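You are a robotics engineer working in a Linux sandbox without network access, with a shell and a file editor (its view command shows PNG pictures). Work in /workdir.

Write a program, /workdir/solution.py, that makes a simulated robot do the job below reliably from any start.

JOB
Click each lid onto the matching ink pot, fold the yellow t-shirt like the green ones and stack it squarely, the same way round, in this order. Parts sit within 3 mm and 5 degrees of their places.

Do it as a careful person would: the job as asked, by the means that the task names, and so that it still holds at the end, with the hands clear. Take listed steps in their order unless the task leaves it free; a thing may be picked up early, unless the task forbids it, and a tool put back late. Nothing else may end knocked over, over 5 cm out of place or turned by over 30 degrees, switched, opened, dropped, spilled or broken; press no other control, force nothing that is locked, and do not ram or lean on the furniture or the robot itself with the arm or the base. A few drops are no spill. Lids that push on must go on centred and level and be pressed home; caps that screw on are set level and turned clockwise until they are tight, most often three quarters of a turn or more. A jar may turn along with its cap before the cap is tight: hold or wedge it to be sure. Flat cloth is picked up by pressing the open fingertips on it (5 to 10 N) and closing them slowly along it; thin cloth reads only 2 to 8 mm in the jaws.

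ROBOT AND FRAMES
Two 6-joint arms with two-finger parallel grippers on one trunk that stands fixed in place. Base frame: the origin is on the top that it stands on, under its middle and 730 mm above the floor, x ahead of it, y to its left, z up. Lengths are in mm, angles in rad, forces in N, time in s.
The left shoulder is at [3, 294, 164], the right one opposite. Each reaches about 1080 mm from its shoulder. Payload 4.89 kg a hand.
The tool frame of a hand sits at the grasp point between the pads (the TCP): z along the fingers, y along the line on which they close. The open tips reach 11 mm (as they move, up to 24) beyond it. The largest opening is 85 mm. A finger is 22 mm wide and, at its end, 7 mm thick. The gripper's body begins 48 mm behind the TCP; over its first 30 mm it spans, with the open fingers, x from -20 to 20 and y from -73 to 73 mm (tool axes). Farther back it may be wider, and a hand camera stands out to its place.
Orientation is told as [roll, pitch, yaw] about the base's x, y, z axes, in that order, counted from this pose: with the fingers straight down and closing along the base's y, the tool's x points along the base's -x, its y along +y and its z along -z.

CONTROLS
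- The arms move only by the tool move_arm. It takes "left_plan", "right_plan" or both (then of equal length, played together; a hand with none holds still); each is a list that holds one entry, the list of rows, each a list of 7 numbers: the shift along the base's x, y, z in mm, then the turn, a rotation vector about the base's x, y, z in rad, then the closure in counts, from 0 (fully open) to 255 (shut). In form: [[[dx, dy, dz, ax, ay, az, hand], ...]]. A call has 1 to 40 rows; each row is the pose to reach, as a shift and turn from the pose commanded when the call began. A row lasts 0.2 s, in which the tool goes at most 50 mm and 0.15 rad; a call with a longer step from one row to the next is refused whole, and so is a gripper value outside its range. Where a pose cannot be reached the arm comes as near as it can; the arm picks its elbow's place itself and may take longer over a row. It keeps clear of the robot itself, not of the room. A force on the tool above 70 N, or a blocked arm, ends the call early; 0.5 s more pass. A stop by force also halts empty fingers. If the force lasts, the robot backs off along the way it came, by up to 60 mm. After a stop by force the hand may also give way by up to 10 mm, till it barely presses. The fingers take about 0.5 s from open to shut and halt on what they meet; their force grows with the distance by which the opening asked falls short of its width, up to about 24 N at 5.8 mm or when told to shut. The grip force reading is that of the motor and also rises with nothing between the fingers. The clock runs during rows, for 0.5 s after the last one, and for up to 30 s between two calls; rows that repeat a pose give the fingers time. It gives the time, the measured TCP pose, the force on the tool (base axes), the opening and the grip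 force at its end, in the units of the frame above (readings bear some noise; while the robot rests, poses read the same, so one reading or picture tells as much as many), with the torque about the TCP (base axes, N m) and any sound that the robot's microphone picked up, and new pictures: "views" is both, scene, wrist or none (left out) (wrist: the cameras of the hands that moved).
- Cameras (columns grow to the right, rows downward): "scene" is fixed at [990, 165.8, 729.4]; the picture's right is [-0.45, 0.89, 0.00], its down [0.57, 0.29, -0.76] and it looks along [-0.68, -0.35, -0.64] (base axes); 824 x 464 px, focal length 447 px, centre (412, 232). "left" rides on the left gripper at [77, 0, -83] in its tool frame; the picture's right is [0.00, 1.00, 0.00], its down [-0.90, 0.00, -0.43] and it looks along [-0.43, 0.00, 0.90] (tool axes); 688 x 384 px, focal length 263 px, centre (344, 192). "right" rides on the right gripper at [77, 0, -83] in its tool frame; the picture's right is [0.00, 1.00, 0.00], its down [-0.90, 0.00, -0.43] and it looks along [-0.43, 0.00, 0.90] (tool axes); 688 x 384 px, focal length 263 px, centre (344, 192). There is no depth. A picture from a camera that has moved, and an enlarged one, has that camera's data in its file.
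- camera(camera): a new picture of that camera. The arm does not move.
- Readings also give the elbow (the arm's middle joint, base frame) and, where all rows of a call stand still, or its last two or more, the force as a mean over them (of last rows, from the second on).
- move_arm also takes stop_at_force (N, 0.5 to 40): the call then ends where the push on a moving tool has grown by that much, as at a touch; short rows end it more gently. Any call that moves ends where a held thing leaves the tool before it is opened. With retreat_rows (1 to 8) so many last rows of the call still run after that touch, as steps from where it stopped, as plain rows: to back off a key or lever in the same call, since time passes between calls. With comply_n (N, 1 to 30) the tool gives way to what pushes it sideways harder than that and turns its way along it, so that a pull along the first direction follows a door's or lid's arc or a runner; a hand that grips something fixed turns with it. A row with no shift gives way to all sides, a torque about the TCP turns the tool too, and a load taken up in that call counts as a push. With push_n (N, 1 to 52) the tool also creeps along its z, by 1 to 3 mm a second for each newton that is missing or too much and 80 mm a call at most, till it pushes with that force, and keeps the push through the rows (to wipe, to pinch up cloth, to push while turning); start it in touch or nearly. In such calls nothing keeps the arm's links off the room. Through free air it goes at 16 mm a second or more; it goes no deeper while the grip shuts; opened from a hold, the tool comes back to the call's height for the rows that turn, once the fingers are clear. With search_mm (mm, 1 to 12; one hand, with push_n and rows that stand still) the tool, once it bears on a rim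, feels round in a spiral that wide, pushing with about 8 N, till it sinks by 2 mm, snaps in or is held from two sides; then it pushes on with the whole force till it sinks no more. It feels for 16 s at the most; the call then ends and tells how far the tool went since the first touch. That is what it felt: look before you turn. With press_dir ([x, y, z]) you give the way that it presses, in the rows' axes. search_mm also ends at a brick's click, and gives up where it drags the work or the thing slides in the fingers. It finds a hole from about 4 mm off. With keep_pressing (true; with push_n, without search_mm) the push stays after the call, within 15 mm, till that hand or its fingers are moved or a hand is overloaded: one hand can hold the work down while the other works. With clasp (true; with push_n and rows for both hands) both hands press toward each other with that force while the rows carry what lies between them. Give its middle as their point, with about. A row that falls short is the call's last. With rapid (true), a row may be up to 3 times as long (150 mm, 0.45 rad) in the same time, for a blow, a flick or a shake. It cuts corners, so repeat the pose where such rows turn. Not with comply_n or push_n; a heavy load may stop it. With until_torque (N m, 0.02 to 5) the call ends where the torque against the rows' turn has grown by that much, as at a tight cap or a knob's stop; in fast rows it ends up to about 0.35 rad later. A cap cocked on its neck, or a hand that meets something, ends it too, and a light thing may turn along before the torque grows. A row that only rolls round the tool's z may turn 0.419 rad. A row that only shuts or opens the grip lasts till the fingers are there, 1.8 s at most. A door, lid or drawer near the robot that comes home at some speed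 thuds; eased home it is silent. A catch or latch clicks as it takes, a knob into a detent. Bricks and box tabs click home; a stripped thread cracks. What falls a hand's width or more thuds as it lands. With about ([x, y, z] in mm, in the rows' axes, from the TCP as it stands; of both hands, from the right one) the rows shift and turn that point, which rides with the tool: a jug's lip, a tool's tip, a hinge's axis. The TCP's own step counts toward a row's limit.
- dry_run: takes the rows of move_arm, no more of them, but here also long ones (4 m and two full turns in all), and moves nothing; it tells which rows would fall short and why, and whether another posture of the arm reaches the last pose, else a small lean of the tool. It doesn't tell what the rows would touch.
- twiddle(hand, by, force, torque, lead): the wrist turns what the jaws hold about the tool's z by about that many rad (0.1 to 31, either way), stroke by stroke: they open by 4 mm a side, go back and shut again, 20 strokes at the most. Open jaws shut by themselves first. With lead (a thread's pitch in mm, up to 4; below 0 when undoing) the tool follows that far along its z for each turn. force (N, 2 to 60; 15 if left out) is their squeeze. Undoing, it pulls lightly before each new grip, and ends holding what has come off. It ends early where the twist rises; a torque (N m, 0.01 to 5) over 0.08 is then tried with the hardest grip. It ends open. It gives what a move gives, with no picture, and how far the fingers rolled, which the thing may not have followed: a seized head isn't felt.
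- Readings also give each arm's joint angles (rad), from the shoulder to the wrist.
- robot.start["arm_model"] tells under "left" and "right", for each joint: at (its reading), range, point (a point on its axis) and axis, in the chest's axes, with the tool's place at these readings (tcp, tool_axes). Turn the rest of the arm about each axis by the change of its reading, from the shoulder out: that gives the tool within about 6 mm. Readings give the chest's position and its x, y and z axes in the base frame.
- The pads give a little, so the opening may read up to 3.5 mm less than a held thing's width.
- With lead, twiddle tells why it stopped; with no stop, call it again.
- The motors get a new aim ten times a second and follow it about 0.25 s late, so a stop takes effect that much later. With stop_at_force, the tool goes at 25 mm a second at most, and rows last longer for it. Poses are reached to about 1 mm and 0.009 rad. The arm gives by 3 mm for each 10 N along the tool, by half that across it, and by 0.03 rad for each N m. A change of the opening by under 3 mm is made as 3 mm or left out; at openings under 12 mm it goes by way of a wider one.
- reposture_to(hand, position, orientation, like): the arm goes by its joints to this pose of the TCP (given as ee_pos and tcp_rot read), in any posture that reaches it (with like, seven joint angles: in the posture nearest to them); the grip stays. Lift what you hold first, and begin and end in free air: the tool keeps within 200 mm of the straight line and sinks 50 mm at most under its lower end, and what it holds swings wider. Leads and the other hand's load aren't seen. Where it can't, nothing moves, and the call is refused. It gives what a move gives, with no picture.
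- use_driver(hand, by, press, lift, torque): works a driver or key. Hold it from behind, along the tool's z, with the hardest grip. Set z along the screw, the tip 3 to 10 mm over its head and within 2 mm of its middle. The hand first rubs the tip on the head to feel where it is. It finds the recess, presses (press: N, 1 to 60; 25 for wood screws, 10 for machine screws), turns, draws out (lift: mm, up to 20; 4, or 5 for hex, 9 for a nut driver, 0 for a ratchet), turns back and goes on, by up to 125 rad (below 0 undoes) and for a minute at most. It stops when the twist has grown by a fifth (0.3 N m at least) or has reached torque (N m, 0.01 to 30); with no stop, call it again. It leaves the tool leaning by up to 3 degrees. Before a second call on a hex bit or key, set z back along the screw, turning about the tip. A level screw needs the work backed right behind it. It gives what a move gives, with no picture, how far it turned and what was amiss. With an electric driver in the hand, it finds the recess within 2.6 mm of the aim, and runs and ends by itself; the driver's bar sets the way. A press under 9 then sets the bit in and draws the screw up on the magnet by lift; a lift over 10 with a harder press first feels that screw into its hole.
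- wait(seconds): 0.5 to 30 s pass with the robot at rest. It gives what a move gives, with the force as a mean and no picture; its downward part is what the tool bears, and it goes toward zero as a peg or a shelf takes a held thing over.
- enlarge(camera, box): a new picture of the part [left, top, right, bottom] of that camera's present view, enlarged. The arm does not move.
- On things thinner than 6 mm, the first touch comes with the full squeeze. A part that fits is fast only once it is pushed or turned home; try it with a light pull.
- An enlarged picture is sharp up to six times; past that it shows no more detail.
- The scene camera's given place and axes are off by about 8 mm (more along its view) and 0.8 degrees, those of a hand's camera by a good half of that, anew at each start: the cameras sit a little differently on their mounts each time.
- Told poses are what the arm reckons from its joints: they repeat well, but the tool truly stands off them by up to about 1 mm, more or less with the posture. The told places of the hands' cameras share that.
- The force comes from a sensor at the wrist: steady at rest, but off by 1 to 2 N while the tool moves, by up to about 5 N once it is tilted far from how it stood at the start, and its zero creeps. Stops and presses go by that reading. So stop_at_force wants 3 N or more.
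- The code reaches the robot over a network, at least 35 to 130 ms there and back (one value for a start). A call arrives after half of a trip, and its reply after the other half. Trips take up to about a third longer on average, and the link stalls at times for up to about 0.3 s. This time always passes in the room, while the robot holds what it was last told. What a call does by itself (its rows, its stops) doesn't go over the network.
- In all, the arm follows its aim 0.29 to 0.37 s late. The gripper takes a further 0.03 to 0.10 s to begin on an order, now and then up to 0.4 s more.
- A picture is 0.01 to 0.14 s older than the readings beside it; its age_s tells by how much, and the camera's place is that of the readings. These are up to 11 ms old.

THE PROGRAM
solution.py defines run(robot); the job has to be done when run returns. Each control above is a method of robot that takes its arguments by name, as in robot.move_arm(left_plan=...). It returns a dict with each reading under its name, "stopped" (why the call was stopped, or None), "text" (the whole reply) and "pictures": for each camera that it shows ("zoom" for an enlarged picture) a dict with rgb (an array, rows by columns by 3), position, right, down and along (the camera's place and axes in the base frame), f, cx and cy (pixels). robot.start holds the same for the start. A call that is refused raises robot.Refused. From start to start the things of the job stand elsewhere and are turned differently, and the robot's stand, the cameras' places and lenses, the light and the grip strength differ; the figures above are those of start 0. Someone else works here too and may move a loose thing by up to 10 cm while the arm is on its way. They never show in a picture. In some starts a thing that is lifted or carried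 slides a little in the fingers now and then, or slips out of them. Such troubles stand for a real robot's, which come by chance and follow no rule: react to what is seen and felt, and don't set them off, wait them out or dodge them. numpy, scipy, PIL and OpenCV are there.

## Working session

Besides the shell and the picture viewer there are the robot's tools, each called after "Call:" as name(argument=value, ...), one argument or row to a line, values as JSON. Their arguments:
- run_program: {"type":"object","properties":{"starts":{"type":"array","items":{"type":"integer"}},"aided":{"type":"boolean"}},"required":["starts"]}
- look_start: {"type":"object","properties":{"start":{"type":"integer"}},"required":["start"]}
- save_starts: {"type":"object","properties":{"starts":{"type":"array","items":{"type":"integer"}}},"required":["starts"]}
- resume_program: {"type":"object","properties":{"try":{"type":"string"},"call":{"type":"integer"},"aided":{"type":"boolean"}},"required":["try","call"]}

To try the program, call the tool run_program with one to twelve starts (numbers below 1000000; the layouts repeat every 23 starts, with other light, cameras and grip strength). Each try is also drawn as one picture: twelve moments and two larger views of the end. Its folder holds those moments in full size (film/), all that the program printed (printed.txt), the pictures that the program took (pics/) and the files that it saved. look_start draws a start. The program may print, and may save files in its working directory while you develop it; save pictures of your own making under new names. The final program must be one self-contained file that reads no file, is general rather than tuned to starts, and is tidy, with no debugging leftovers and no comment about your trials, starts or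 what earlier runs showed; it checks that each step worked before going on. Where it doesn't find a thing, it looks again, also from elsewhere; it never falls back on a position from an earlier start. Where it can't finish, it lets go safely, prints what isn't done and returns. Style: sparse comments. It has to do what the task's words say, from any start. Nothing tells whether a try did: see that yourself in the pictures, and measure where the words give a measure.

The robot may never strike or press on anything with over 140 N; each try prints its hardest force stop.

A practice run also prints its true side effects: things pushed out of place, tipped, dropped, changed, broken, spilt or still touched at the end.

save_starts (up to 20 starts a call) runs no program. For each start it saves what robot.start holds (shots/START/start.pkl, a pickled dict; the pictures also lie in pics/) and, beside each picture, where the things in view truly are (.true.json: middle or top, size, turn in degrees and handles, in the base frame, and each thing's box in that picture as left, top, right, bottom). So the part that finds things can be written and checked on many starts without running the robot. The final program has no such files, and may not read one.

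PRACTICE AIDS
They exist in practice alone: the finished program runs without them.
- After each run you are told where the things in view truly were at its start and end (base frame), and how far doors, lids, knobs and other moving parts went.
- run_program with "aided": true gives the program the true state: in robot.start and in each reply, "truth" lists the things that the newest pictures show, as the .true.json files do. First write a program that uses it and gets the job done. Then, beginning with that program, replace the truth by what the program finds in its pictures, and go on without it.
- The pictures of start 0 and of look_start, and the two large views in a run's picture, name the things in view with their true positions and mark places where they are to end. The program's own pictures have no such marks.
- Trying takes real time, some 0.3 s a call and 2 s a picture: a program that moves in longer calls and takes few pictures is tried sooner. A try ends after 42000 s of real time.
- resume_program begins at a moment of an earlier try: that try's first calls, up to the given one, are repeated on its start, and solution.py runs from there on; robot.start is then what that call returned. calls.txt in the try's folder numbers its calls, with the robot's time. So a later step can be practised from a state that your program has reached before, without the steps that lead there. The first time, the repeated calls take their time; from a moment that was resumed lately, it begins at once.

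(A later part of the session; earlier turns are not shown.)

View /workdir/tmp/a.png

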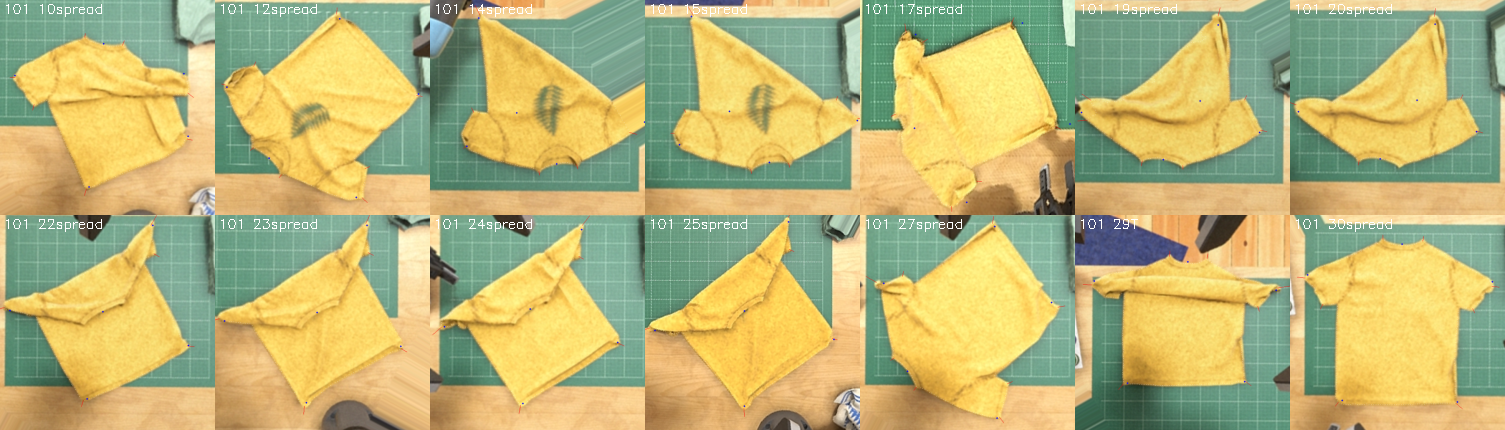

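```bash
cd /workdir && ls && cat build.sh && wc -l src/*.py && cat src/e_hands.py
```

```text
build.sh
lib.py
lsum.py
mont.py
old
pics
runs
shots
solution.py
src
start0
tmp
#!/bin/bash
cd /workdir
cat src/a_geo.py src/b_ink.py src/c_lids.py src/d_see.py src/e_hands.py $(ls src/f_*.py src/g_*.py src/h_*.py 2>/dev/null) > lib.py
cat lib.py src/dev.py "$@" > solution.py
echo "def say(*a): print(*a)" >> lib.py
python -m pyflakes solution.py 2>/dev/null
python -c "import ast;ast.parse(open('/workdir/solution.py').read())"
   469 src/a_geo.py
   194 src/b_ink.py
    30 src/body.py
   357 src/c_lids.py
   105 src/core.py
   266 src/d_see.py
    55 src/dev.py
    17 src/e1.py
    14 src/e2.py
    20 src/e3.py
    23 src/e4.py
    13 src/e5.py
    68 src/e6.py
    21 src/e7.py
   221 src/e_hands.py
   142 src/f_shirt.py
   524 src/g_job.py
    37 src/h_run.py
    53 src/kin.py
    33 src/l1.py
    35 src/l2.py
    25 src/l3.py
     3 src/l4.py
    52 src/l5.py
    17 src/vis.py
    54 src/x1.py
    14 src/x10.py
     4 src/x11.py
    68 src/x2.py
    96 src/x3.py
    36 src/x4.py
    44 src/x5.py
    16 src/x6.py
    46 src/x7.py
    73 src/x8.py
    21 src/x9.py
    43 src/xdev.py
  3309 total


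# ---------------------------------------------------------------- handling cloth
# A stop on a hand's way is (x, y, z, facing, tilt): where the fingertips are, the direction along which they close,
# and how far the fingers point back against that direction.
# A style is (flip, pitch at the pinch, pitch afterwards, share of the tilt that is made).

LEANS = (0, -0.3, 0.3, -0.6, 0.6, -0.85, 0.85)
STYLES = np.array([(flip, a, b, share) for flip in (0, 1) for a in LEANS for b in LEANS for share in (1, 0.5, 0, -0.5)
                   if abs(a - b) < 0.7])


def stop(point, z, facing, tilt=0.0):
    return np.array([point[0], point[1], z, facing, tilt], float)


def arc(start, end, facing, rise, z, tilt):
    """The stops that take an edge over a crease."""
    return np.array([stop(start + (end - start) * (1 - np.cos(np.pi * u)) / 2, rise * np.sin(np.pi * u) + z * u, facing, tilt * u)
                     for u in np.linspace(0, 1, 7)])


def along(stops, steps):
    return np.stack([np.interp(steps, np.arange(len(stops)), column) for column in np.transpose(stops)], 1)


def cloth_poses(stops, flip, pitch, share):
    """Tool poses for stops; a pitch above zero points the fingers to the right of the facing."""
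    stops = np.asarray(stops, float)
    facing, tilt, pitch, flip = np.broadcast_arrays(stops[..., 3], stops[..., 4] * share, pitch, flip)
    euler = np.stack([-pitch, -tilt, facing - np.pi / 2], -1).reshape(-1, 3)
    r = Rotation.from_euler("yxz", euler).as_matrix().reshape(facing.shape + (3, 3)) @ DOWN
    corner = np.clip(pitch / 0.3, -1, 1)[..., None] * 6 * r[..., 0]
    p = stops[..., :3] - TIP_SHUT * r[..., 2] - corner + 5 * np.abs(np.sin(pitch))[..., None] * Z
    return p, r * np.where(flip[..., None, None] > 0, [-1.0, -1.0, 1.0], 1.0)


def jaw_shift(r, facing, width, sweep):
    """How a hand has to stand off when open, so that its lower tip keeps its height and, with sweep, one tip its place."""
    shorter = (TIP_SHUT + 32.4 - np.sqrt(57 ** 2 - (width / 2 - 6) ** 2)) * r[:, 2]
    ahead = width / 2 * r[:, 1] * np.sign(r[:, 1] @ level(facing))
    return at(shorter - sweep * ahead, shorter[2] + abs(ahead[2]))


def style_costs(hand, stops, inward, strict, things):
    """For each style, the joint angles along a way that begins with a pinch, and what it costs."""
    steps = np.arange(0, len(stops) - 0.9, 0.5)
    pitch = STYLES[:, 1:2] + (STYLES[:, 2:3] - STYLES[:, 1:2]) * np.clip((steps - 1) / min(3, len(stops) - 3), 0, 1)
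    share = 1 + (STYLES[:, 3:] - 1) * np.clip(steps - 1, 0, 1)
    q = joints(hand, *cloth_poses(along(stops, steps), STYLES[:, :1], pitch, share))
    wish = 4 * STYLES[:, 1] ** 2 + 2 * (STYLES[:, 2] - inward) ** 2 + strict * (1 - STYLES[:, 3]) ** 2
    cost = np.full(len(STYLES), np.inf)
    fit = (np.nan_to_num(np.abs(np.diff(q, axis=1)).max((1, 2)), nan=9) < 2.2) & (wish < 12)
    fit &= (np.minimum(q - LIMITS[0], LIMITS[1] - q) > -0.02).all((1, 2))
    if fit.any():
        rows = q[fit].reshape(-1, 6)
        spare = np.minimum(room(hand, rows), gaps(part(limbs(hand, rows)[2], slice(4, -1)), things).min((1, 2)) - 4)
        spare = spare.reshape(fit.sum(), -1).min(1)
        cost[fit] = np.where(spare > -4, (np.maximum(20 - spare, 0) / 12) ** 2, np.inf)
    return q, cost + wish


class Pinch:
    """One or both hands on the cloth, from the choice of their postures to letting go."""

    def __init__(self, arms, ways, things, opening=38.0, sweep=1.0, inward=0.0, strict=2.0, slide=40.0):
        self.arms, self.ways, self.hands = arms, {h: np.array(way) for h, way in ways.items()}, list(ways)
        self.opening, self.sweep, self.slide = opening, sweep, slide
        self.cost, self.style, self.parking, self.now, self.gone, self.trail = np.inf, {}, None, {}, 0, []
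        found = {}
        for hand, way in self.ways.items():
            toward = self.ways.get(OTHER[hand], way)[-1, :2] - way[-1, :2]
            above = way[0] + [*(-sweep * opening / 2 * level(way[0, 3])[:2]), 80, 0, 0]
            after = way[-1] + [*(1.2 * slide * np.sign(way[-1, 4]) * level(way[-1, 3])[:2]), 80, 0, 0]
            side = np.sign(toward @ level(way[-1, 3] - np.pi / 2)[:2])
            q, cost = style_costs(hand, np.vstack([above, way, after]), inward * side, strict, things)
            for angles in (angles for which, angles in arms.refused if which == hand):
                cost = cost + 5 * np.exp(-(np.nan_to_num(norm(q - angles), nan=9).min(1) / 0.25) ** 2)
            cost = cost + 0.05 * np.nan_to_num(np.abs(q[:, 0] - arms.angles(hand)).sum(1))
            found[hand] = [(cost[k], k, q[k]) for k in np.argsort(cost)[:36] if np.isfinite(cost[k])]
            if not found[hand]:
                return
        hand, other = self.hands[0], OTHER[self.hands[0]]
        partners = found.get(other, [(0, None, arms.angles(other))] + [(0.4, a, parked(a)) for a in PARKING])
        first = [(cost, k, part(limbs(hand, q)[2], slice(1, None))) for cost, k, q in found[hand]]
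        second = [(cost, k, limbs(other, q)[2]) for cost, k, q in partners]
        for (a, k, body), (b, j, beside) in sorted(((a, b) for a in first for b in second), key=lambda ab: ab[0][0] + ab[1][0]):
            if a + b >= self.cost:
                break
            spare = gaps(body, beside).min() - 24
            cost = a + b + (max(20 - spare, 0) / 12) ** 2
            if spare > -4 and cost < self.cost:
                self.cost, self.style = cost, {hand: STYLES[k]}
                if other in ways:
                    self.style[other] = STYLES[j]
                else:
                    self.parking = j

    def poses(self, hand, stops, gone):
        flip, pitch, later, share = self.style[hand]
        pitch = pitch + (later - pitch) * np.clip(gone / min(3, len(self.ways[hand]) - 1), 0, 1)
        return cloth_poses(stops, flip, pitch, 1 + (share - 1) * np.clip(gone, 0, 1))

    def opened(self, hand, width):
        p, r = self.poses(hand, self.ways[hand][0], 0)
        return p + jaw_shift(r, self.ways[hand][0, 3], width, self.sweep), r, counts(width)

    def approach(self):
        """Brings the open hands over their places; true if the arms can go the whole way from there."""
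        arms = self.arms
        low = {h: self.opened(h, self.opening) for h in self.hands}
        above = {h: (p + 75 * Z, r, grip) for h, (p, r, grip) in low.items()}
        if self.parking is not None:
            spot, axes, _ = limbs(OTHER[self.hands[0]], parked(self.parking))
            above[OTHER[self.hands[0]]] = (spot[0], axes[0], None)
        if not arms.travel_both(above):
            return False
        steps = np.arange(0, len(self.ways[self.hands[0]]) - 0.9, 0.5)
        return arms.possible({h: [low[h], *((*pose, 255.0) for pose in zip(*self.poses(h, along(way, steps), steps)))]
                              for h, way in self.ways.items()})

    def take(self, push=7.0, depth=8.0):
        """Presses the open fingertips on the cloth and shuts them along it; true if every hand holds some."""
        arms = self.arms
        widths = np.r_[self.opening, np.linspace(self.opening, 0, int(np.ceil(self.opening / 11)) + 1), 0]
        rows = {h: [self.opened(h, width) for width in widths] for h in self.hands}
        self.now = {h: self.ways[h][0] for h in self.hands}
        if arms.follow(arms.route({h: [(rows[h][0][0] + (depth + z) * Z,) for z in (18, 0)] for h in self.hands}, 30)):
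            grips = [counts(self.opening)] + [grip for *_, grip in rows[self.hands[0]]]
            arms.follow({h: [(p + depth * Z, r, grip) for (p, r, _), grip in zip(path, grips)] for h, path in rows.items()},
                        push_n=push, press_dir=[0.0, 0.0, -1.0])
        say('pinch', {h: (self.style[h], self.tips(h), arms.width(h)) for h in self.hands}, odd(arms.last))  # dev
        return self.holding()

    def holders(self):
        return [h for h in self.hands if 1.0 < self.arms.width(h) < 30 and self.arms.grip[h] > 250]

    def holding(self):
        return self.holders() == self.hands

    def play(self, ways, step, ramp=3, onward=1, finish=False, **options):
        """Goes through stops, easing in and out; with finish, also after one of the hands has lost the cloth."""
        arms = self.arms
        ways = {h: np.vstack([self.now[h], ways[h]]) for h in self.hands}
        count = len(ways[self.hands[0]])
        fine = np.linspace(0, count - 1, 8 * count - 7)
        legs = []
        for hand, way in ways.items():
            p, r = self.poses(hand, along(way, fine), self.gone + onward * fine)
            legs += [norm(np.diff(p, axis=0)) / step, norm(rotvec(r[1:] @ r[:-1].transpose(0, 2, 1))) / 0.135]
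        clock = np.r_[0, np.cumsum(np.max(legs, 0) + 1e-6)]
        n = 1
        while (pace := np.minimum(np.minimum(np.arange(n) + 1, n - np.arange(n)) / ramp, 1)).sum() < clock[-1]:
            n += 1
        steps = np.interp(np.cumsum(pace) / pace.sum() * clock[-1], clock, fine)
        poses = {h: self.poses(h, along(way, steps), self.gone + onward * steps) for h, way in ways.items()}
        row = 0
        for _ in self.hands:
            rows = {h: [(*pose, 255.0) for pose in zip(p[row:], r[row:])] for h, (p, r) in poses.items()}
            lead = arms.route({h: [path[0]] for h, path in rows.items()})
            done = arms.follow({h: lead[h] + path[1:] for h, path in rows.items()}, **options)
            say('move', done, {h: (self.tips(h), arms.width(h), arms.force(h)) for h in self.hands}, odd(arms.last))  # dev
            row = n - 1 if done else int(np.argmin(sum(norm(p - arms.pos(h)) for h, (p, _) in poses.items())))
            if not (finish and "left the tool" in arms.last["text"] and self.holders()):
                break
        self.trail += [{h: (p[k], r[k], 255.0) for h, (p, r) in poses.items()} for k in range(row + 1)]
        self.gone += onward * (count - 1)
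        self.now = {h: along(way, steps)[row] for h, way in ways.items()}
        return done and self.holding()

    def move(self, step, until=None, **options):
        """Goes on through the planned stops; true if the cloth is still held."""
        return self.play({h: way[self.gone + 1:until and until + 1] for h, way in self.ways.items()}, step, **options)

    def apart(self, stops, hand):
        d = stops[hand] - stops[OTHER[hand]]
        return d * [1, 1, 0, 0, 0] / norm(d[..., :2])[..., None]

    def stretch(self, most):
        """Draws the hands apart till the cloth is taut, to some width at most; gives the width."""
        spare = (most - norm((self.now["left"] - self.now["right"])[:2])) / 2
        if spare > 2:
            self.play({h: [self.now[h] + spare * self.apart(self.now, h)] for h in HANDS}, 5, 1, 0, stop_at_force=3.5)
        return norm(self.tips("left") - self.tips("right"))

    def widen(self, width):
        """Sets how far apart the hands are at the stops still to come."""
        extra = (width - norm((self.ways["left"] - self.ways["right"])[:, :2]))[:, None] / 2
        self.ways = {h: way + extra * self.apart(self.ways, h) for h, way in self.ways.items()}

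    def undo(self):
        """Goes back the way it came, and lets go there."""
        arms = self.arms
        if self.trail and self.holders():
            if arms.follow(arms.route({h: [rows[h] for rows in self.trail[::-1]] for h in self.hands})):
                self.now = {h: way[0] * [1, 1, 1, 1, 0] for h, way in self.ways.items()}
        self.release()

    def tips(self, hand):
        p, r = self.arms.pose(hand)
        flip, _, pitch, _ = self.style[hand]
        return p + TIP_SHUT * r[:, 2] + (1 - 2 * flip) * np.clip(pitch / 0.3, -1, 1) * 6 * r[:, 0]

    def release(self, opening=26.0, floor=0.0):
        """Opens, and draws the lower finger out from under the cloth."""
        arms, ways = self.arms, {}
        for hand, (*_, facing, tilt) in self.now.items():
            p, r = arms.aim[hand]
            low = (p + TIP_SHUT * r[:, 2])[2] - (opening / 2 + 7) * abs(r[2, 1]) - 11 * abs(r[2, 0])
            p = p + max(0.0, floor + 2 - low) * Z
            away = self.slide * np.sign(tilt) * bool(self.trail) * level(facing)
            ways[hand] = [(p, r, counts(opening)), (p, r), (p + away + 0.15 * self.slide * Z, r), (p + away + 70 * Z, r)]
        if ways:
            arms.follow(arms.route(ways, 25))
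        self.now = {}


def pinch(arms, things, *ways, **options):
    """The better way to share one or two ways between the hands."""
    orders = [(h,) for h in HANDS] if len(ways) == 1 else [HANDS, HANDS[::-1]]
    return min((Pinch(arms, dict(zip(order, ways)), things, **options) for order in orders), key=lambda choice: choice.cost)
```

```bash
cd /workdir && cat src/f_shirt.py
```

```text
# ---------------------------------------------------------------- the shirt's ways

def lay_ways(picks, facing, end, angle, over, hang, span, skews=(0, 0), short=0.0):
    """Two hands' stops that lift the cloth by two points and draw it out over the table toward an end.

    With over, the hands go on across where the cloth lay. With short, they come down so much sooner and more steeply."""
    d, middle = level(angle), at(np.mean(picks, 0), 0)
    later = facing + wrap(angle + np.pi * (not over) - facing)
    apart = min(norm(picks[0] - picks[1]) / 2, span / 2 - 40)
    run = hang + 55 - short
    ways = []
    for pick, skew in zip(picks, skews):
        side, sign = np.sign((pick - middle) @ level(facing + np.pi / 2)), 1 if over else -1
        first, across = side * level(facing + np.pi / 2), side * level(later + np.pi / 2)
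        mid = (facing + later) / 2
        ways.append([stop(pick, 0, facing + skew), stop((pick + middle + apart * first) / 2, 0.45 * hang, facing + skew / 2),
                     stop((middle + end - run * d) / 2 + side * apart * level(mid + np.pi / 2), hang + 20, mid, 0.15 * sign),
                     stop(end - run * d + apart * across, hang + 30, later, 0.3 * sign),
                     *(stop(end + (s - run) * d + span / 2 * across, z, later, t * sign) for s, z, t in
                       ((0, hang + 30, 0.3), (35, hang - 5, 0.3), (110, hang - 55, 0.3), (hang - 75, 145, 0.3), (run, 12, 0.6)))])
    return ways


def drag_ways(picks, ends, inward, lift=16.0):
    """Stops that draw the cloth over the table by an edge."""
    return [[stop(pick + u * (end - pick), z, heading(inward), tilt)
             for u, z, tilt in ((0, 0, SCOOP), (0.12, lift, -0.2), (0.8, lift, -0.4), (1, 8, -0.6))]
            for pick, end in zip(picks, ends)]


def sleeve_ways(lie, cuffs):
    """Stops that draw both sleeves out flat."""
    ways = []
    for s in (1, -1):
        facing = heading(-s * lie.left)
        start, end = (p - 28 * s * lie.left + 10 * lie.down for p in (cuffs[s], lie.spot(s * CUFF[0], CUFF[1])))
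        ways.append([stop(start, 0, facing), stop(start, 12, facing, -0.15), stop(end, 8, facing, -0.45)])
    return ways


def side_way(pick, inward, distance, z, skew):
    """Stops that fold a point of one side in."""
    way = arc(pick, pick + distance * inward, heading(inward), 0.37 * distance + 7, z, 0.6)
    way[:, 3] += np.linspace(skew, 0.6 * skew, len(way))
    way[0, 4] = SCOOP
    return way


def half_ways(lie, corners, slide, scoop):
    """Stops that take the strip by the corners of its hem, draw it on by some mm, and bring the hem to the shoulders."""
    half, ways = (corners[1][0] - corners[-1][0]) / 2, []
    for s, (across, down) in corners.items():
        pick, end = lie.spot(across - s * HEMIN, down - 32), lie.spot(s * (half - HEMIN), 2 * FOLD + 10 - down + slide)
        way = arc(pick + slide * lie.down, end, lie.angle + np.pi, 135, 26, 0.6)
        ways.append([stop(pick, 0, way[0, 3], scoop), *[way[0] + [0, 0, 14, 0, 0]] * (slide > 0), *way[1:]])
    return ways


def stack_ways(lie, corners, goal, top):
    """Stops that lift the folded shirt by its fold and draw it over the pile, its neck to come where some axes begin."""
    sign = 1 if lie.down @ goal.down < 0 else -1
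    floor, hang, facing = top * (sign < 0), (corners[1][1] + corners[-1][1]) / 2 - 3, lie.angle + np.pi
    later = facing + wrap(goal.angle - facing, np.pi)
    drawn = ((hang + 45, hang + top + 10, 0), (hang + 45, hang, 0.1), (hang - 15, hang + top - 90, 0.25),
             (0.45 * hang, top + 75, 0.45), (20, top + 26, 0.6), (0, top + 13, 0.6))
    ways = []
    for s, (across, down) in corners.items():
        pick, end = lie.spot(across - 17 * s, down - BITE), goal.spot(sign * (17 * s - across), down - BITE + LAND)
        ways.append([stop(pick, floor, facing), stop(pick - 0.25 * hang * lie.down, 0.62 * hang + floor, facing),
                     stop(pick - 0.6 * hang * lie.down, hang + top + 10, facing),
                     *(stop(end - back * goal.down, z, later, sign * tilt) for back, z, tilt in drawn)])
    return ways


class Table:
    """Where cloth may lie: on and behind the mat, clear of the pile, the pots and the robot."""

    def __init__(self, mat, pots):
        middle, angle, self.length, self.width = mat
        angle += np.pi / 2 if level(angle + np.pi / 2) @ (middle - BASES["right"] / 2) > 0 else -np.pi / 2
        self.axes, self.pots, self.front, self.pile = Lie(middle, angle), np.array(pots).reshape(-1, 3), self.width / 2, None

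    def things(self, shift=0.0):
        """The pots and the pile, this perhaps shifted, as capsules."""
        pile, z = self.pile, self.pile.top / 2
        across = np.linspace(-1, 1, 5) * (pile.width / 2 - z + 5)
        ends = [np.vstack([pile.lie.spot(across, 0 * across + s * (pile.length / 2 - z + 7)) + shift + z * Z,
                           self.pots * [1, 1, 0] + (21 + s) * Z]) for s in (1, -1)]
        return *ends, np.r_[[z] * 5, [22.0] * len(self.pots)]

    def floor(self, point):
        """The height of what bears the cloth at a point; NaN where fingers are not to go down."""
        beside = self.pile.distance(point)
        if abs(beside) < 28 or any(norm((point - pot)[:2]) < 65 for pot in self.pots) or self.axes.local(point)[1] > self.front - 15:
            return np.nan
        return self.pile.top * (beside < 0)

    def clearance(self, points):
        across, ahead = self.axes.local(points)
        spare = [self.front - 8 - ahead, ahead + self.width / 2 + 260, self.length / 2 + 35 - across, self.length / 2 + 60 + across,
                 self.pile.distance(points) - 20, norm(points[..., :2]) - 75]
        spare += [norm((points - base)[..., :2]) - 100 for base in BASES.values()]
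        spare += [norm((points - pot)[..., :2]) - 50 for pot in self.pots]
        return np.min(spare, 0)

    def places(self, shape, grips, turns):
        """Lies in which a shape is clear and both arms are likely to reach some points, the best first."""
        offsets = np.stack(np.meshgrid(np.arange(-160, 181, 10.0), np.arange(-260, 121, 10.0)), -1).reshape(-1, 2)
        middles = self.axes.spot(*offsets.T)
        found = []
        for angle in self.axes.angle + np.array(turns):
            lie = Lie(-shape[:, 1].mean() * level(angle), angle)
            spare = self.clearance(middles[:, None] + lie.spot(*shape.T)).min(1)
            points = (middles[:, None] + lie.spot(*grips.T))[..., :2]
            reach = np.stack([norm(points - base[:2]) for base in BASES.values()] + [norm(points) + 60])
            cost = (np.maximum(20 - spare, 0) / 18) ** 2 + ((np.maximum(360 - reach, 0) / 110) ** 2).sum(0).max(1)
            cost += ((np.maximum(reach[:2] - 780, 0) / 160) ** 2).sum(0).max(1)
            cost[spare < -2] = np.inf
            for _ in range(3):
                k = cost.argmin()
                if np.isfinite(cost[k]):
                    found.append((cost[k], Lie(middles[k] + lie.neck, angle)))
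                cost[norm(middles - middles[k]) < 45] = np.inf
        return sorted(found, key=lambda place: place[0])

    def within_reach(self, tip, outward, middle):
        """A free spot that both hands reach, to which a short drag draws a tip out of a heap."""
        spots = self.axes.spot(*np.mgrid[-400:400:10.0, -400:300:10.0].reshape(2, -1))
        reach = [norm((spots - base)[:, :2]) for base in BASES.values()]
        excess = np.max([np.max(reach, 0) - 880, 310 - np.min(reach, 0), 60 - self.clearance(spots), 290 - norm(spots - middle)], 0)
        return spots[np.argmin(norm(spots - tip - 60 * outward) + 5 * np.maximum(excess, 0))]

    def brink(self, lie, beyond):
        """Where the middle line of some axes passes the table's edge by so many mm."""
        return lie.spot(0, (self.front + beyond - self.axes.local(lie.neck)[1]) / (lie.down @ self.axes.down))


def both_sides(points):
    points = along(np.array(points, float), np.arange(0, len(points) - 0.9, 1 / 3))
    return np.vstack([points, points * [-1, 1]])
```

```bash
cd /workdir && sed -n 1,300p src/g_job.py
```

```text
# ---------------------------------------------------------------- the shirt

FLAT = both_sides([*SHAPE, (0, HEM[1])])
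HUNG = both_sides([(0, 0), (250, 0), (250, 45), (180, 75), (180, 400), (0, 400)])
HALF, PILE_TOP = 94.0, 42.0
LAND, SHORT, SPAN, TRIES, FOLD, BITE = 12.0, 70.0, 425.0, 16, 226.0, 34.0
HEMIN, TAPER, SCOOP, HEMSCOOP = 20.0, 8.0, -0.05, -0.1


def cheapest(choices, enough=1.5):
    """The best of some (extra cost, function that plans a pinch), which are tried in their order."""
    best, least = None, np.inf
    for extra, plan, *purpose in sorted(choices, key=lambda choice: choice[0]):
        if least < extra + enough or np.isinf(extra):
            break
        choice = plan()
        if choice.cost + extra < least:
            best, least = choice, choice.cost + extra
            best.purpose = purpose and purpose[0]
    return best, least


class Shirt:
    def __init__(self, arms, pots):
        self.arms, self.pots = arms, pots
        self.table = self.spot = self.held = self.fetched = self.home = None
        self.goals = []

    def plan(self, ways, shift=0.0, **options):
        return partial(pinch, self.arms, self.table.things(shift), *ways, **options)

    def ready(self, choices):
        """Brings the hands over the cloth for the best of some pinches that they can do; gives that pinch or None."""
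        for _ in range(4):
            grip, cost = cheapest(choices)
            say('ready', cost)  # dev
            if grip is None or grip.approach():
                return grip
        return None

    # looking

    def picture(self, spot, distance, radius, hands=HANDS):
        hand = self.arms.view(at(spot, 0), distance, hands, radius=radius) or "scene"
        pic = self.arms.picture(hand)
        return {**pic, "robot": robot_pixels(self.arms, hand, pic)}

    def look(self, distance=570, radius=230, z=5.0, tag=''):
        """The shirt's outline, seen whole if that can be done."""
        best = None
        for attempt in range(4):
            pic = self.picture(self.spot, distance + 40 * attempt, radius + 25 * attempt, HANDS[::1 if attempt % 2 else -1])
            shirt = find_shirt(pic, self.spot, z=z)
            devlook(self, tag, pic, shirt)  # dev
            if shirt is None:
                seen = find_shirt(self.arms.picture("scene"), self.table.axes.neck, 650, 15.0)
                self.spot = self.table.axes.spot(350 * (attempt - 1), -150) if seen is None else seen.middle
                continue
            self.spot = shirt.middle
            best = shirt if best is None or shirt.cut < best.cut else best
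            if best.cut < 25:
                break
        if best is None:
            raise Unfinished("the yellow shirt was not found")
        return best

    def look_pile(self, *spots):
        """Finds the pile; where it is seen about as it was reckoned to be, the reckoning is kept."""
        known = self.table.pile
        for spot in spots or [known.lie.neck + 90 * shift for shift in (0 * Z, *RING[::len(RING) // 4])]:
            for distance in (470, 540):
                pic = self.picture(spot, distance, 150, HANDS[::-1])
                pile = find_pile(pic, spot, 330, PILE_TOP, known)
                devpile(self, pile, pic)  # dev
                if pile is None:
                    break
                centred_view, spot = norm(pile.lie.neck - spot) < 70, pile.lie.neck
                if known and norm(spot - known.lie.neck) < 10 + abs(pile.width - known.width) / 2 and pile.lie.down @ known.lie.down > 0.995:
                    return known
                if centred_view and pile.cut < 25 and abs(pile.length - FOLD) < 30 and abs(pile.width / 2 - HALF) < 20:
                    self.table.pile = pile
                    return pile
        if known is None:
            raise Unfinished("the pile of green shirts was not found")
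        return known

    def survey(self):
        scene = self.arms.picture("scene")
        mat = find_mat(scene)
        spots = [at(spot, 0) for spot in ((450, -250), (450, 200), (250, -600))]
        spot = mat.middle if mat else spots.pop(0)
        for _ in range(4):
            pic = self.picture(spot, 560, 270)
            mat = find_mat(pic, spot)
            if mat and norm(mat.middle - spot) < 70:
                break
            spot = mat.middle if mat else spots.pop(0) if spots else spot
        else:
            raise Unfinished("the table could not be made out")
        self.table = table = Table(rectangle(mat.outline), self.pots)
        _, inner, outer = find_edges(pic, table.axes, table.width / 2)
        table.front = inner + np.clip(outer - inner, 10, 60)
        say('table', table.axes.neck, np.degrees(table.axes.angle), table.length, table.width, inner, outer)  # dev
        self.look_pile(*(table.axes.spot(*spot) for spot in ((-350, 90), (-350, -200), (0, 0), (350, 0))))
        seen = find_shirt(scene, table.axes.neck, 650, 30.0)
        self.spot = seen.middle if seen else table.axes.spot(-350, -200)
        self.choose_goals()

    def choose_goals(self):
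        """Ranks the places at which the shirt could be folded."""
        table = self.table
        turns = np.radians([0, 7, 14, 21, -7])
        places = [(cost + 8 * abs(skew), goal) for skew in turns
                  for cost, goal in table.places(FLAT, both_sides([(200, 125), (135, 420)]), [np.pi - skew])[:2]]
        self.goals = sorted(((cost + self.fold_cost(goal), goal) for cost, goal in places), key=lambda goal: goal[0])
        say('goals', [(round(c, 1), g.neck[:2], round(np.degrees(g.angle - table.axes.angle))) for c, g in self.goals])  # dev

    def fold_cost(self, lie):
        cost = cheapest(self.half_choices(lie, {s: (s * HALF, HEM[1]) for s in (1, -1)}))[1]
        for s in (-1, 1):
            if np.isfinite(cost):
                cost += cheapest(self.side_choices(lie, s, lie.spot(s * CUFF[0], CUFF[1]), lie.spot(s * HEM[0], HEM[1]), 14.0), 3)[1]
        return min(cost, 60)

    # spreading

    def fetch(self, shirt, tip, outward):
        """Draws one tip of a heap out toward the middle of the table."""
        radial, floor = heading(tip - shirt.middle), self.table.floor(tip - 12 * outward)
        goal = self.table.within_reach(tip, outward, shirt.middle)
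        goal = goal + 20 * unit(self.table.axes.spot(100, 40) - goal)
        choices = []
        for skew in (0, 0.3, -0.3, 0.7, -0.7):
            first = radial - 1.13 + skew
            pick = tip - 12 * level(radial + 0.1) - 4 * level(first)
            near = pick + 0.15 * (goal - pick)
            via = (near + goal) / 2
            for base in BASES.values():
                via = via + max(0.0, 260 - norm((via - base)[:2])) * unit(at(via - base, 0))
            for share in (0.6, 0.2):
                last = first + share * wrap(heading(goal - shirt.middle) - radial)
                way = [stop(pick, floor, first), stop(near, floor + 64, first), stop(via, floor + 80, (first + last) / 2), stop(goal, 12, last)]
                choices.append((8 * abs(skew) + 5 * (0.6 - share), self.plan([way], opening=30, sweep=0)))
        grip = self.ready(choices)
        if grip is None:
            raise Unfinished("the shirt is out of reach")
        if grip.take():
            grip.move(25)
            self.fetched = at(grip.tips(grip.hands[0]), 0) + 20 * unit(goal - shirt.middle)
            self.spot = (goal + shirt.middle) / 2
        grip.release(34)

    def hang_and_lay(self, grip, span, leeway=35.0):
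        """Lifts, stretches the edge between the hands, and lays the cloth; true if that edge was as wide as thought."""
        if not (grip.take() and grip.move(40, 3)):
            grip.undo()
            return False
        width = grip.stretch(span + 2 * leeway)
        say('span', width, span)  # dev
        devpeek(self, 'hang', (grip.tips("left") + grip.tips("right")) / 2 - 200 * Z)  # dev
        grip.widen(width - 6)
        grip.move(18, 6, finish=True)
        fits = grip.move(20, finish=True) and abs(width - span - 10) < leeway
        self.held = [at(grip.tips(h), 0) for h in HANDS]
        self.spot = at(np.mean([way[[4, -1], :2] for way in grip.ways.values()], (0, 1)), 0)
        grip.release()
        return fits

    def by_cuffs(self, picks, facing):
        """Lays the shirt on its front, its neck where it is to be, and draws out the rest by the hem."""
        choices = []
        for cost, goal in self.goals:
            end = goal.spot(-22, max(-40.0, goal.local(self.table.brink(goal, -50))[1]))
            choices += [(cost + 3 * abs(a) + 3 * abs(b), self.plan(lay_ways(picks, facing, end, goal.angle + np.pi, True, 325, 450, (a, b), SHORT),
                                                                 opening=34, sweep=0, inward=0.3), goal)
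                        for a in (0, 0.6, -0.6) for b in (0, 0.7, -0.7)]
        grip = self.ready(choices)
        if grip and self.hang_and_lay(grip, 450):
            goal = grip.purpose
            shirt = self.look(500, 200, tag='T')
            edge = shirt.outline * [1, 1, 0]
            across, down = goal.local(edge)
            across = across - goal.local(shirt.middle)[0]
            hem = {s: edge[np.argmax(s * across + 1.5 * down - 999 * (s * across > HEM[0] + 30))] for s in (1, -1)}
            if abs((hem[1] - hem[-1]) @ goal.left - 2 * HEM[0]) < 60:
                self.draw_back(goal, hem, min(260.0, down.min() + HEM[1] + 90 - goal.local((hem[1] + hem[-1]) / 2)[1]), 100)
        return bool(grip)

    def by_edge(self, picks, facing, over, span, leeway, **options):
        """Lays the shirt out by any two points, if it can toward where it is to be folded."""
        aside = self.table.places(HUNG, both_sides([(span / 2, 20), (span / 2, 380)]), np.arange(-4, 5) * 0.65)
        ends = [(cost, goal.spot(0, HEM[1] - 24), goal.angle) for cost, goal in self.goals if span < 300]
        ends += [(cost + 25 + 4 * abs(wrap(lie.angle - self.table.axes.angle)), lie.neck, lie.angle + np.pi) for cost, lie in aside]
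        grip = self.ready([(cost, self.plan(lay_ways(picks, facing, end, angle, over, 415, span), inward=0.3, **options))
                           for cost, end, angle in ends])
        if grip:
            self.hang_and_lay(grip, span, leeway)
        return bool(grip)

    def by_tips(self, shirt, attempt):
        """Takes a crumpled shirt by two of its tips, or first draws one of them out."""
        axes = self.table.axes
        for tips in (shirt.tips(), [(p, unit(p - shirt.middle), 0.1) for p in shirt.outline[::20]]):
            tips = [tip for tip in tips if np.isfinite(self.table.floor(tip[0] - 12 * tip[1]))]
            if tips:
                break
        fetched, held, self.fetched, self.held = self.fetched, self.held, None, None
        if fetched is not None or held:
            first = min(tips, key=lambda tip: norm(tip[0] - (held[attempt % 2] if held else fetched)))
            others = [tip for tip in tips if norm(tip[0] - first[0]) > 220]
            if others and held:
                normal = np.cross(Z, unit(held[0] - held[1]))
                second = max(others, key=lambda tip: abs((tip[0] - first[0]) @ normal) + 300 * tip[2])
                pair = sorted((first, second), key=lambda tip: -tip[0] @ (axes.left + 0.3 * axes.down))
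                devpair(self, pair, attempt)  # dev
                picks = [tip - 20 * outward for tip, outward, _ in pair]
                if self.by_edge(picks, heading(picks[0] - picks[1]) - np.pi / 2, True, 380, 75, opening=46, sweep=0):
                    return
            elif others:
                second = max(others, key=lambda tip: unit(tip[0] - first[0]) @ axes.down)
                devpair(self, (first, second), attempt)  # dev
                picks = [first[0] - 15 * first[1], second[0] - 24 * second[1]]
                if self.by_cuffs(picks, heading(picks[0] - picks[1]) - np.pi / 2):
                    return
        self.fetch(shirt, *max(tips, key=lambda tip: tip[0] @ (axes.left + 1.5 * axes.down))[:2])

    def drag(self, choices):
        grip = self.ready([(extra, self.plan(ways, inward=0.2, strict=1.0)) for extra, ways in choices])
        if grip:
            if grip.take() and grip.move(16):
                self.spot = self.spot + 0.6 * at(np.mean([way[-1] - way[0] for way in grip.ways.values()], 0), 0)
            grip.release()
        return bool(grip)

    def draw_back(self, lie, hem, wanted, least):
        """Draws the shirt toward the robot by its hem, which unrolls what is turned under; true if there was room."""
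        picks = np.array([hem[s] - 24 * s * lie.left - 24 * lie.down for s in (1, -1)])
        down = lie.local(picks)[1]
        even = picks + np.outer(down.mean() - down, lie.down) + np.outer([3, -3], lie.left)
        say('draw', wanted, down)  # dev
        return self.drag([((wanted - d) / 8, drag_ways(picks, even + d * lie.down, -lie.down))
                          for d in np.arange(wanted, min(wanted, least) - 1, -20)
                          if self.table.clearance(even + (d + 24) * lie.down).min() > -15])

    def draw_on(self, body, distance):
        """Draws the shirt away from the robot by its shoulders, which opens a pleat; true if the hands could do it."""
        lie = body.lie
        across, down = lie.local(body.shirt.points * [1, 1, 0])
        picks = np.array([lie.spot(u, extent(down, across, u)[0] + 24) for u in (105, -105)])
        lift = np.clip(0.3 * body.short, 16, 55)
        say('forward', distance)  # dev
        return distance > 20 and self.drag([(extra, drag_ways(picks, picks - share * distance * lie.down, lie.down, lift))
                                            for extra, share in ((0, 1), (6, 0.7))])

    def smooth_sleeves(self, body):
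        grip = self.ready([(0, self.plan(sleeve_ways(body.lie, body.cuff)))])
        if grip:
            if grip.take() and grip.move(40, 1):
                grip.move(8, ramp=1, stop_at_force=3.5)
            grip.release()
        return bool(grip)

    def flatten(self, body, drags):
        """One more pull at a shirt that lies on its front; false if none is needed or none can be made."""
        table, lie = self.table, body.lie
        ahead = table.front - 15 - table.axes.local(body.shirt.outline)[1].max()
        cost, goal = min(self.goals, key=lambda goal: goal[0] + 60 * abs(wrap(goal[1].angle - lie.angle)))
        behind = lie.local(body.shirt.outline)[1].min() + 8 - lie.local(goal.neck)[1]
        if body.flat(drags):
            if abs(behind) < 25 or self.fold_cost(lie) < cost + 5:
                return False
            return self.draw_on(body, min(behind, ahead)) if behind > 0 else self.draw_back(lie, body.hem, -behind, 20)
        if body.rough < 9 or body.short > 130:
            wanted = body.short + 30
            if ahead > 0.7 * wanted and self.draw_on(body, min(ahead, max(wanted, behind))):
                return True
            return self.draw_back(lie, body.hem, max(wanted + 10 - ahead, 40), 30)
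        wanted = 2 * (max(body.short, 0) + body.rough) + 15
        return self.draw_back(lie, body.hem, wanted, 0.6 * wanted if ahead > 50 else 30) or self.draw_on(body, min(ahead, wanted))

    def spread(self):
        """Lays the shirt out flat on its front, with its neck away from the robot."""
        smoothed, drags = False, 0
        for attempt in range(TRIES):
            shirt = self.look(*((450, 170, 8.0) if self.fetched is not None else () if attempt else (420, 130, 12.0)), tag='spread')
            body = Body(shirt)
            lie = body.lie
            say('body', round(body.fit, 2), np.round([body.short, body.rough]), body.print, round(body.span), shirt.area, lie.neck[:2], round(np.degrees(wrap(lie.angle - self.table.axes.angle - np.pi))))  # dev
            if body.fit < 0.86:
                self.by_tips(shirt, attempt)
                continue
            self.fetched, face_down = None, body.print < 400
            if face_down and body.short < 200 and lie.down @ self.table.axes.down < -0.8:
                if drags < 6 and self.flatten(body, drags):
                    drags += 1
                    continue
                if body.flat(6):
                    if body.span > SPAN or smoothed or not self.smooth_sleeves(body):
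```

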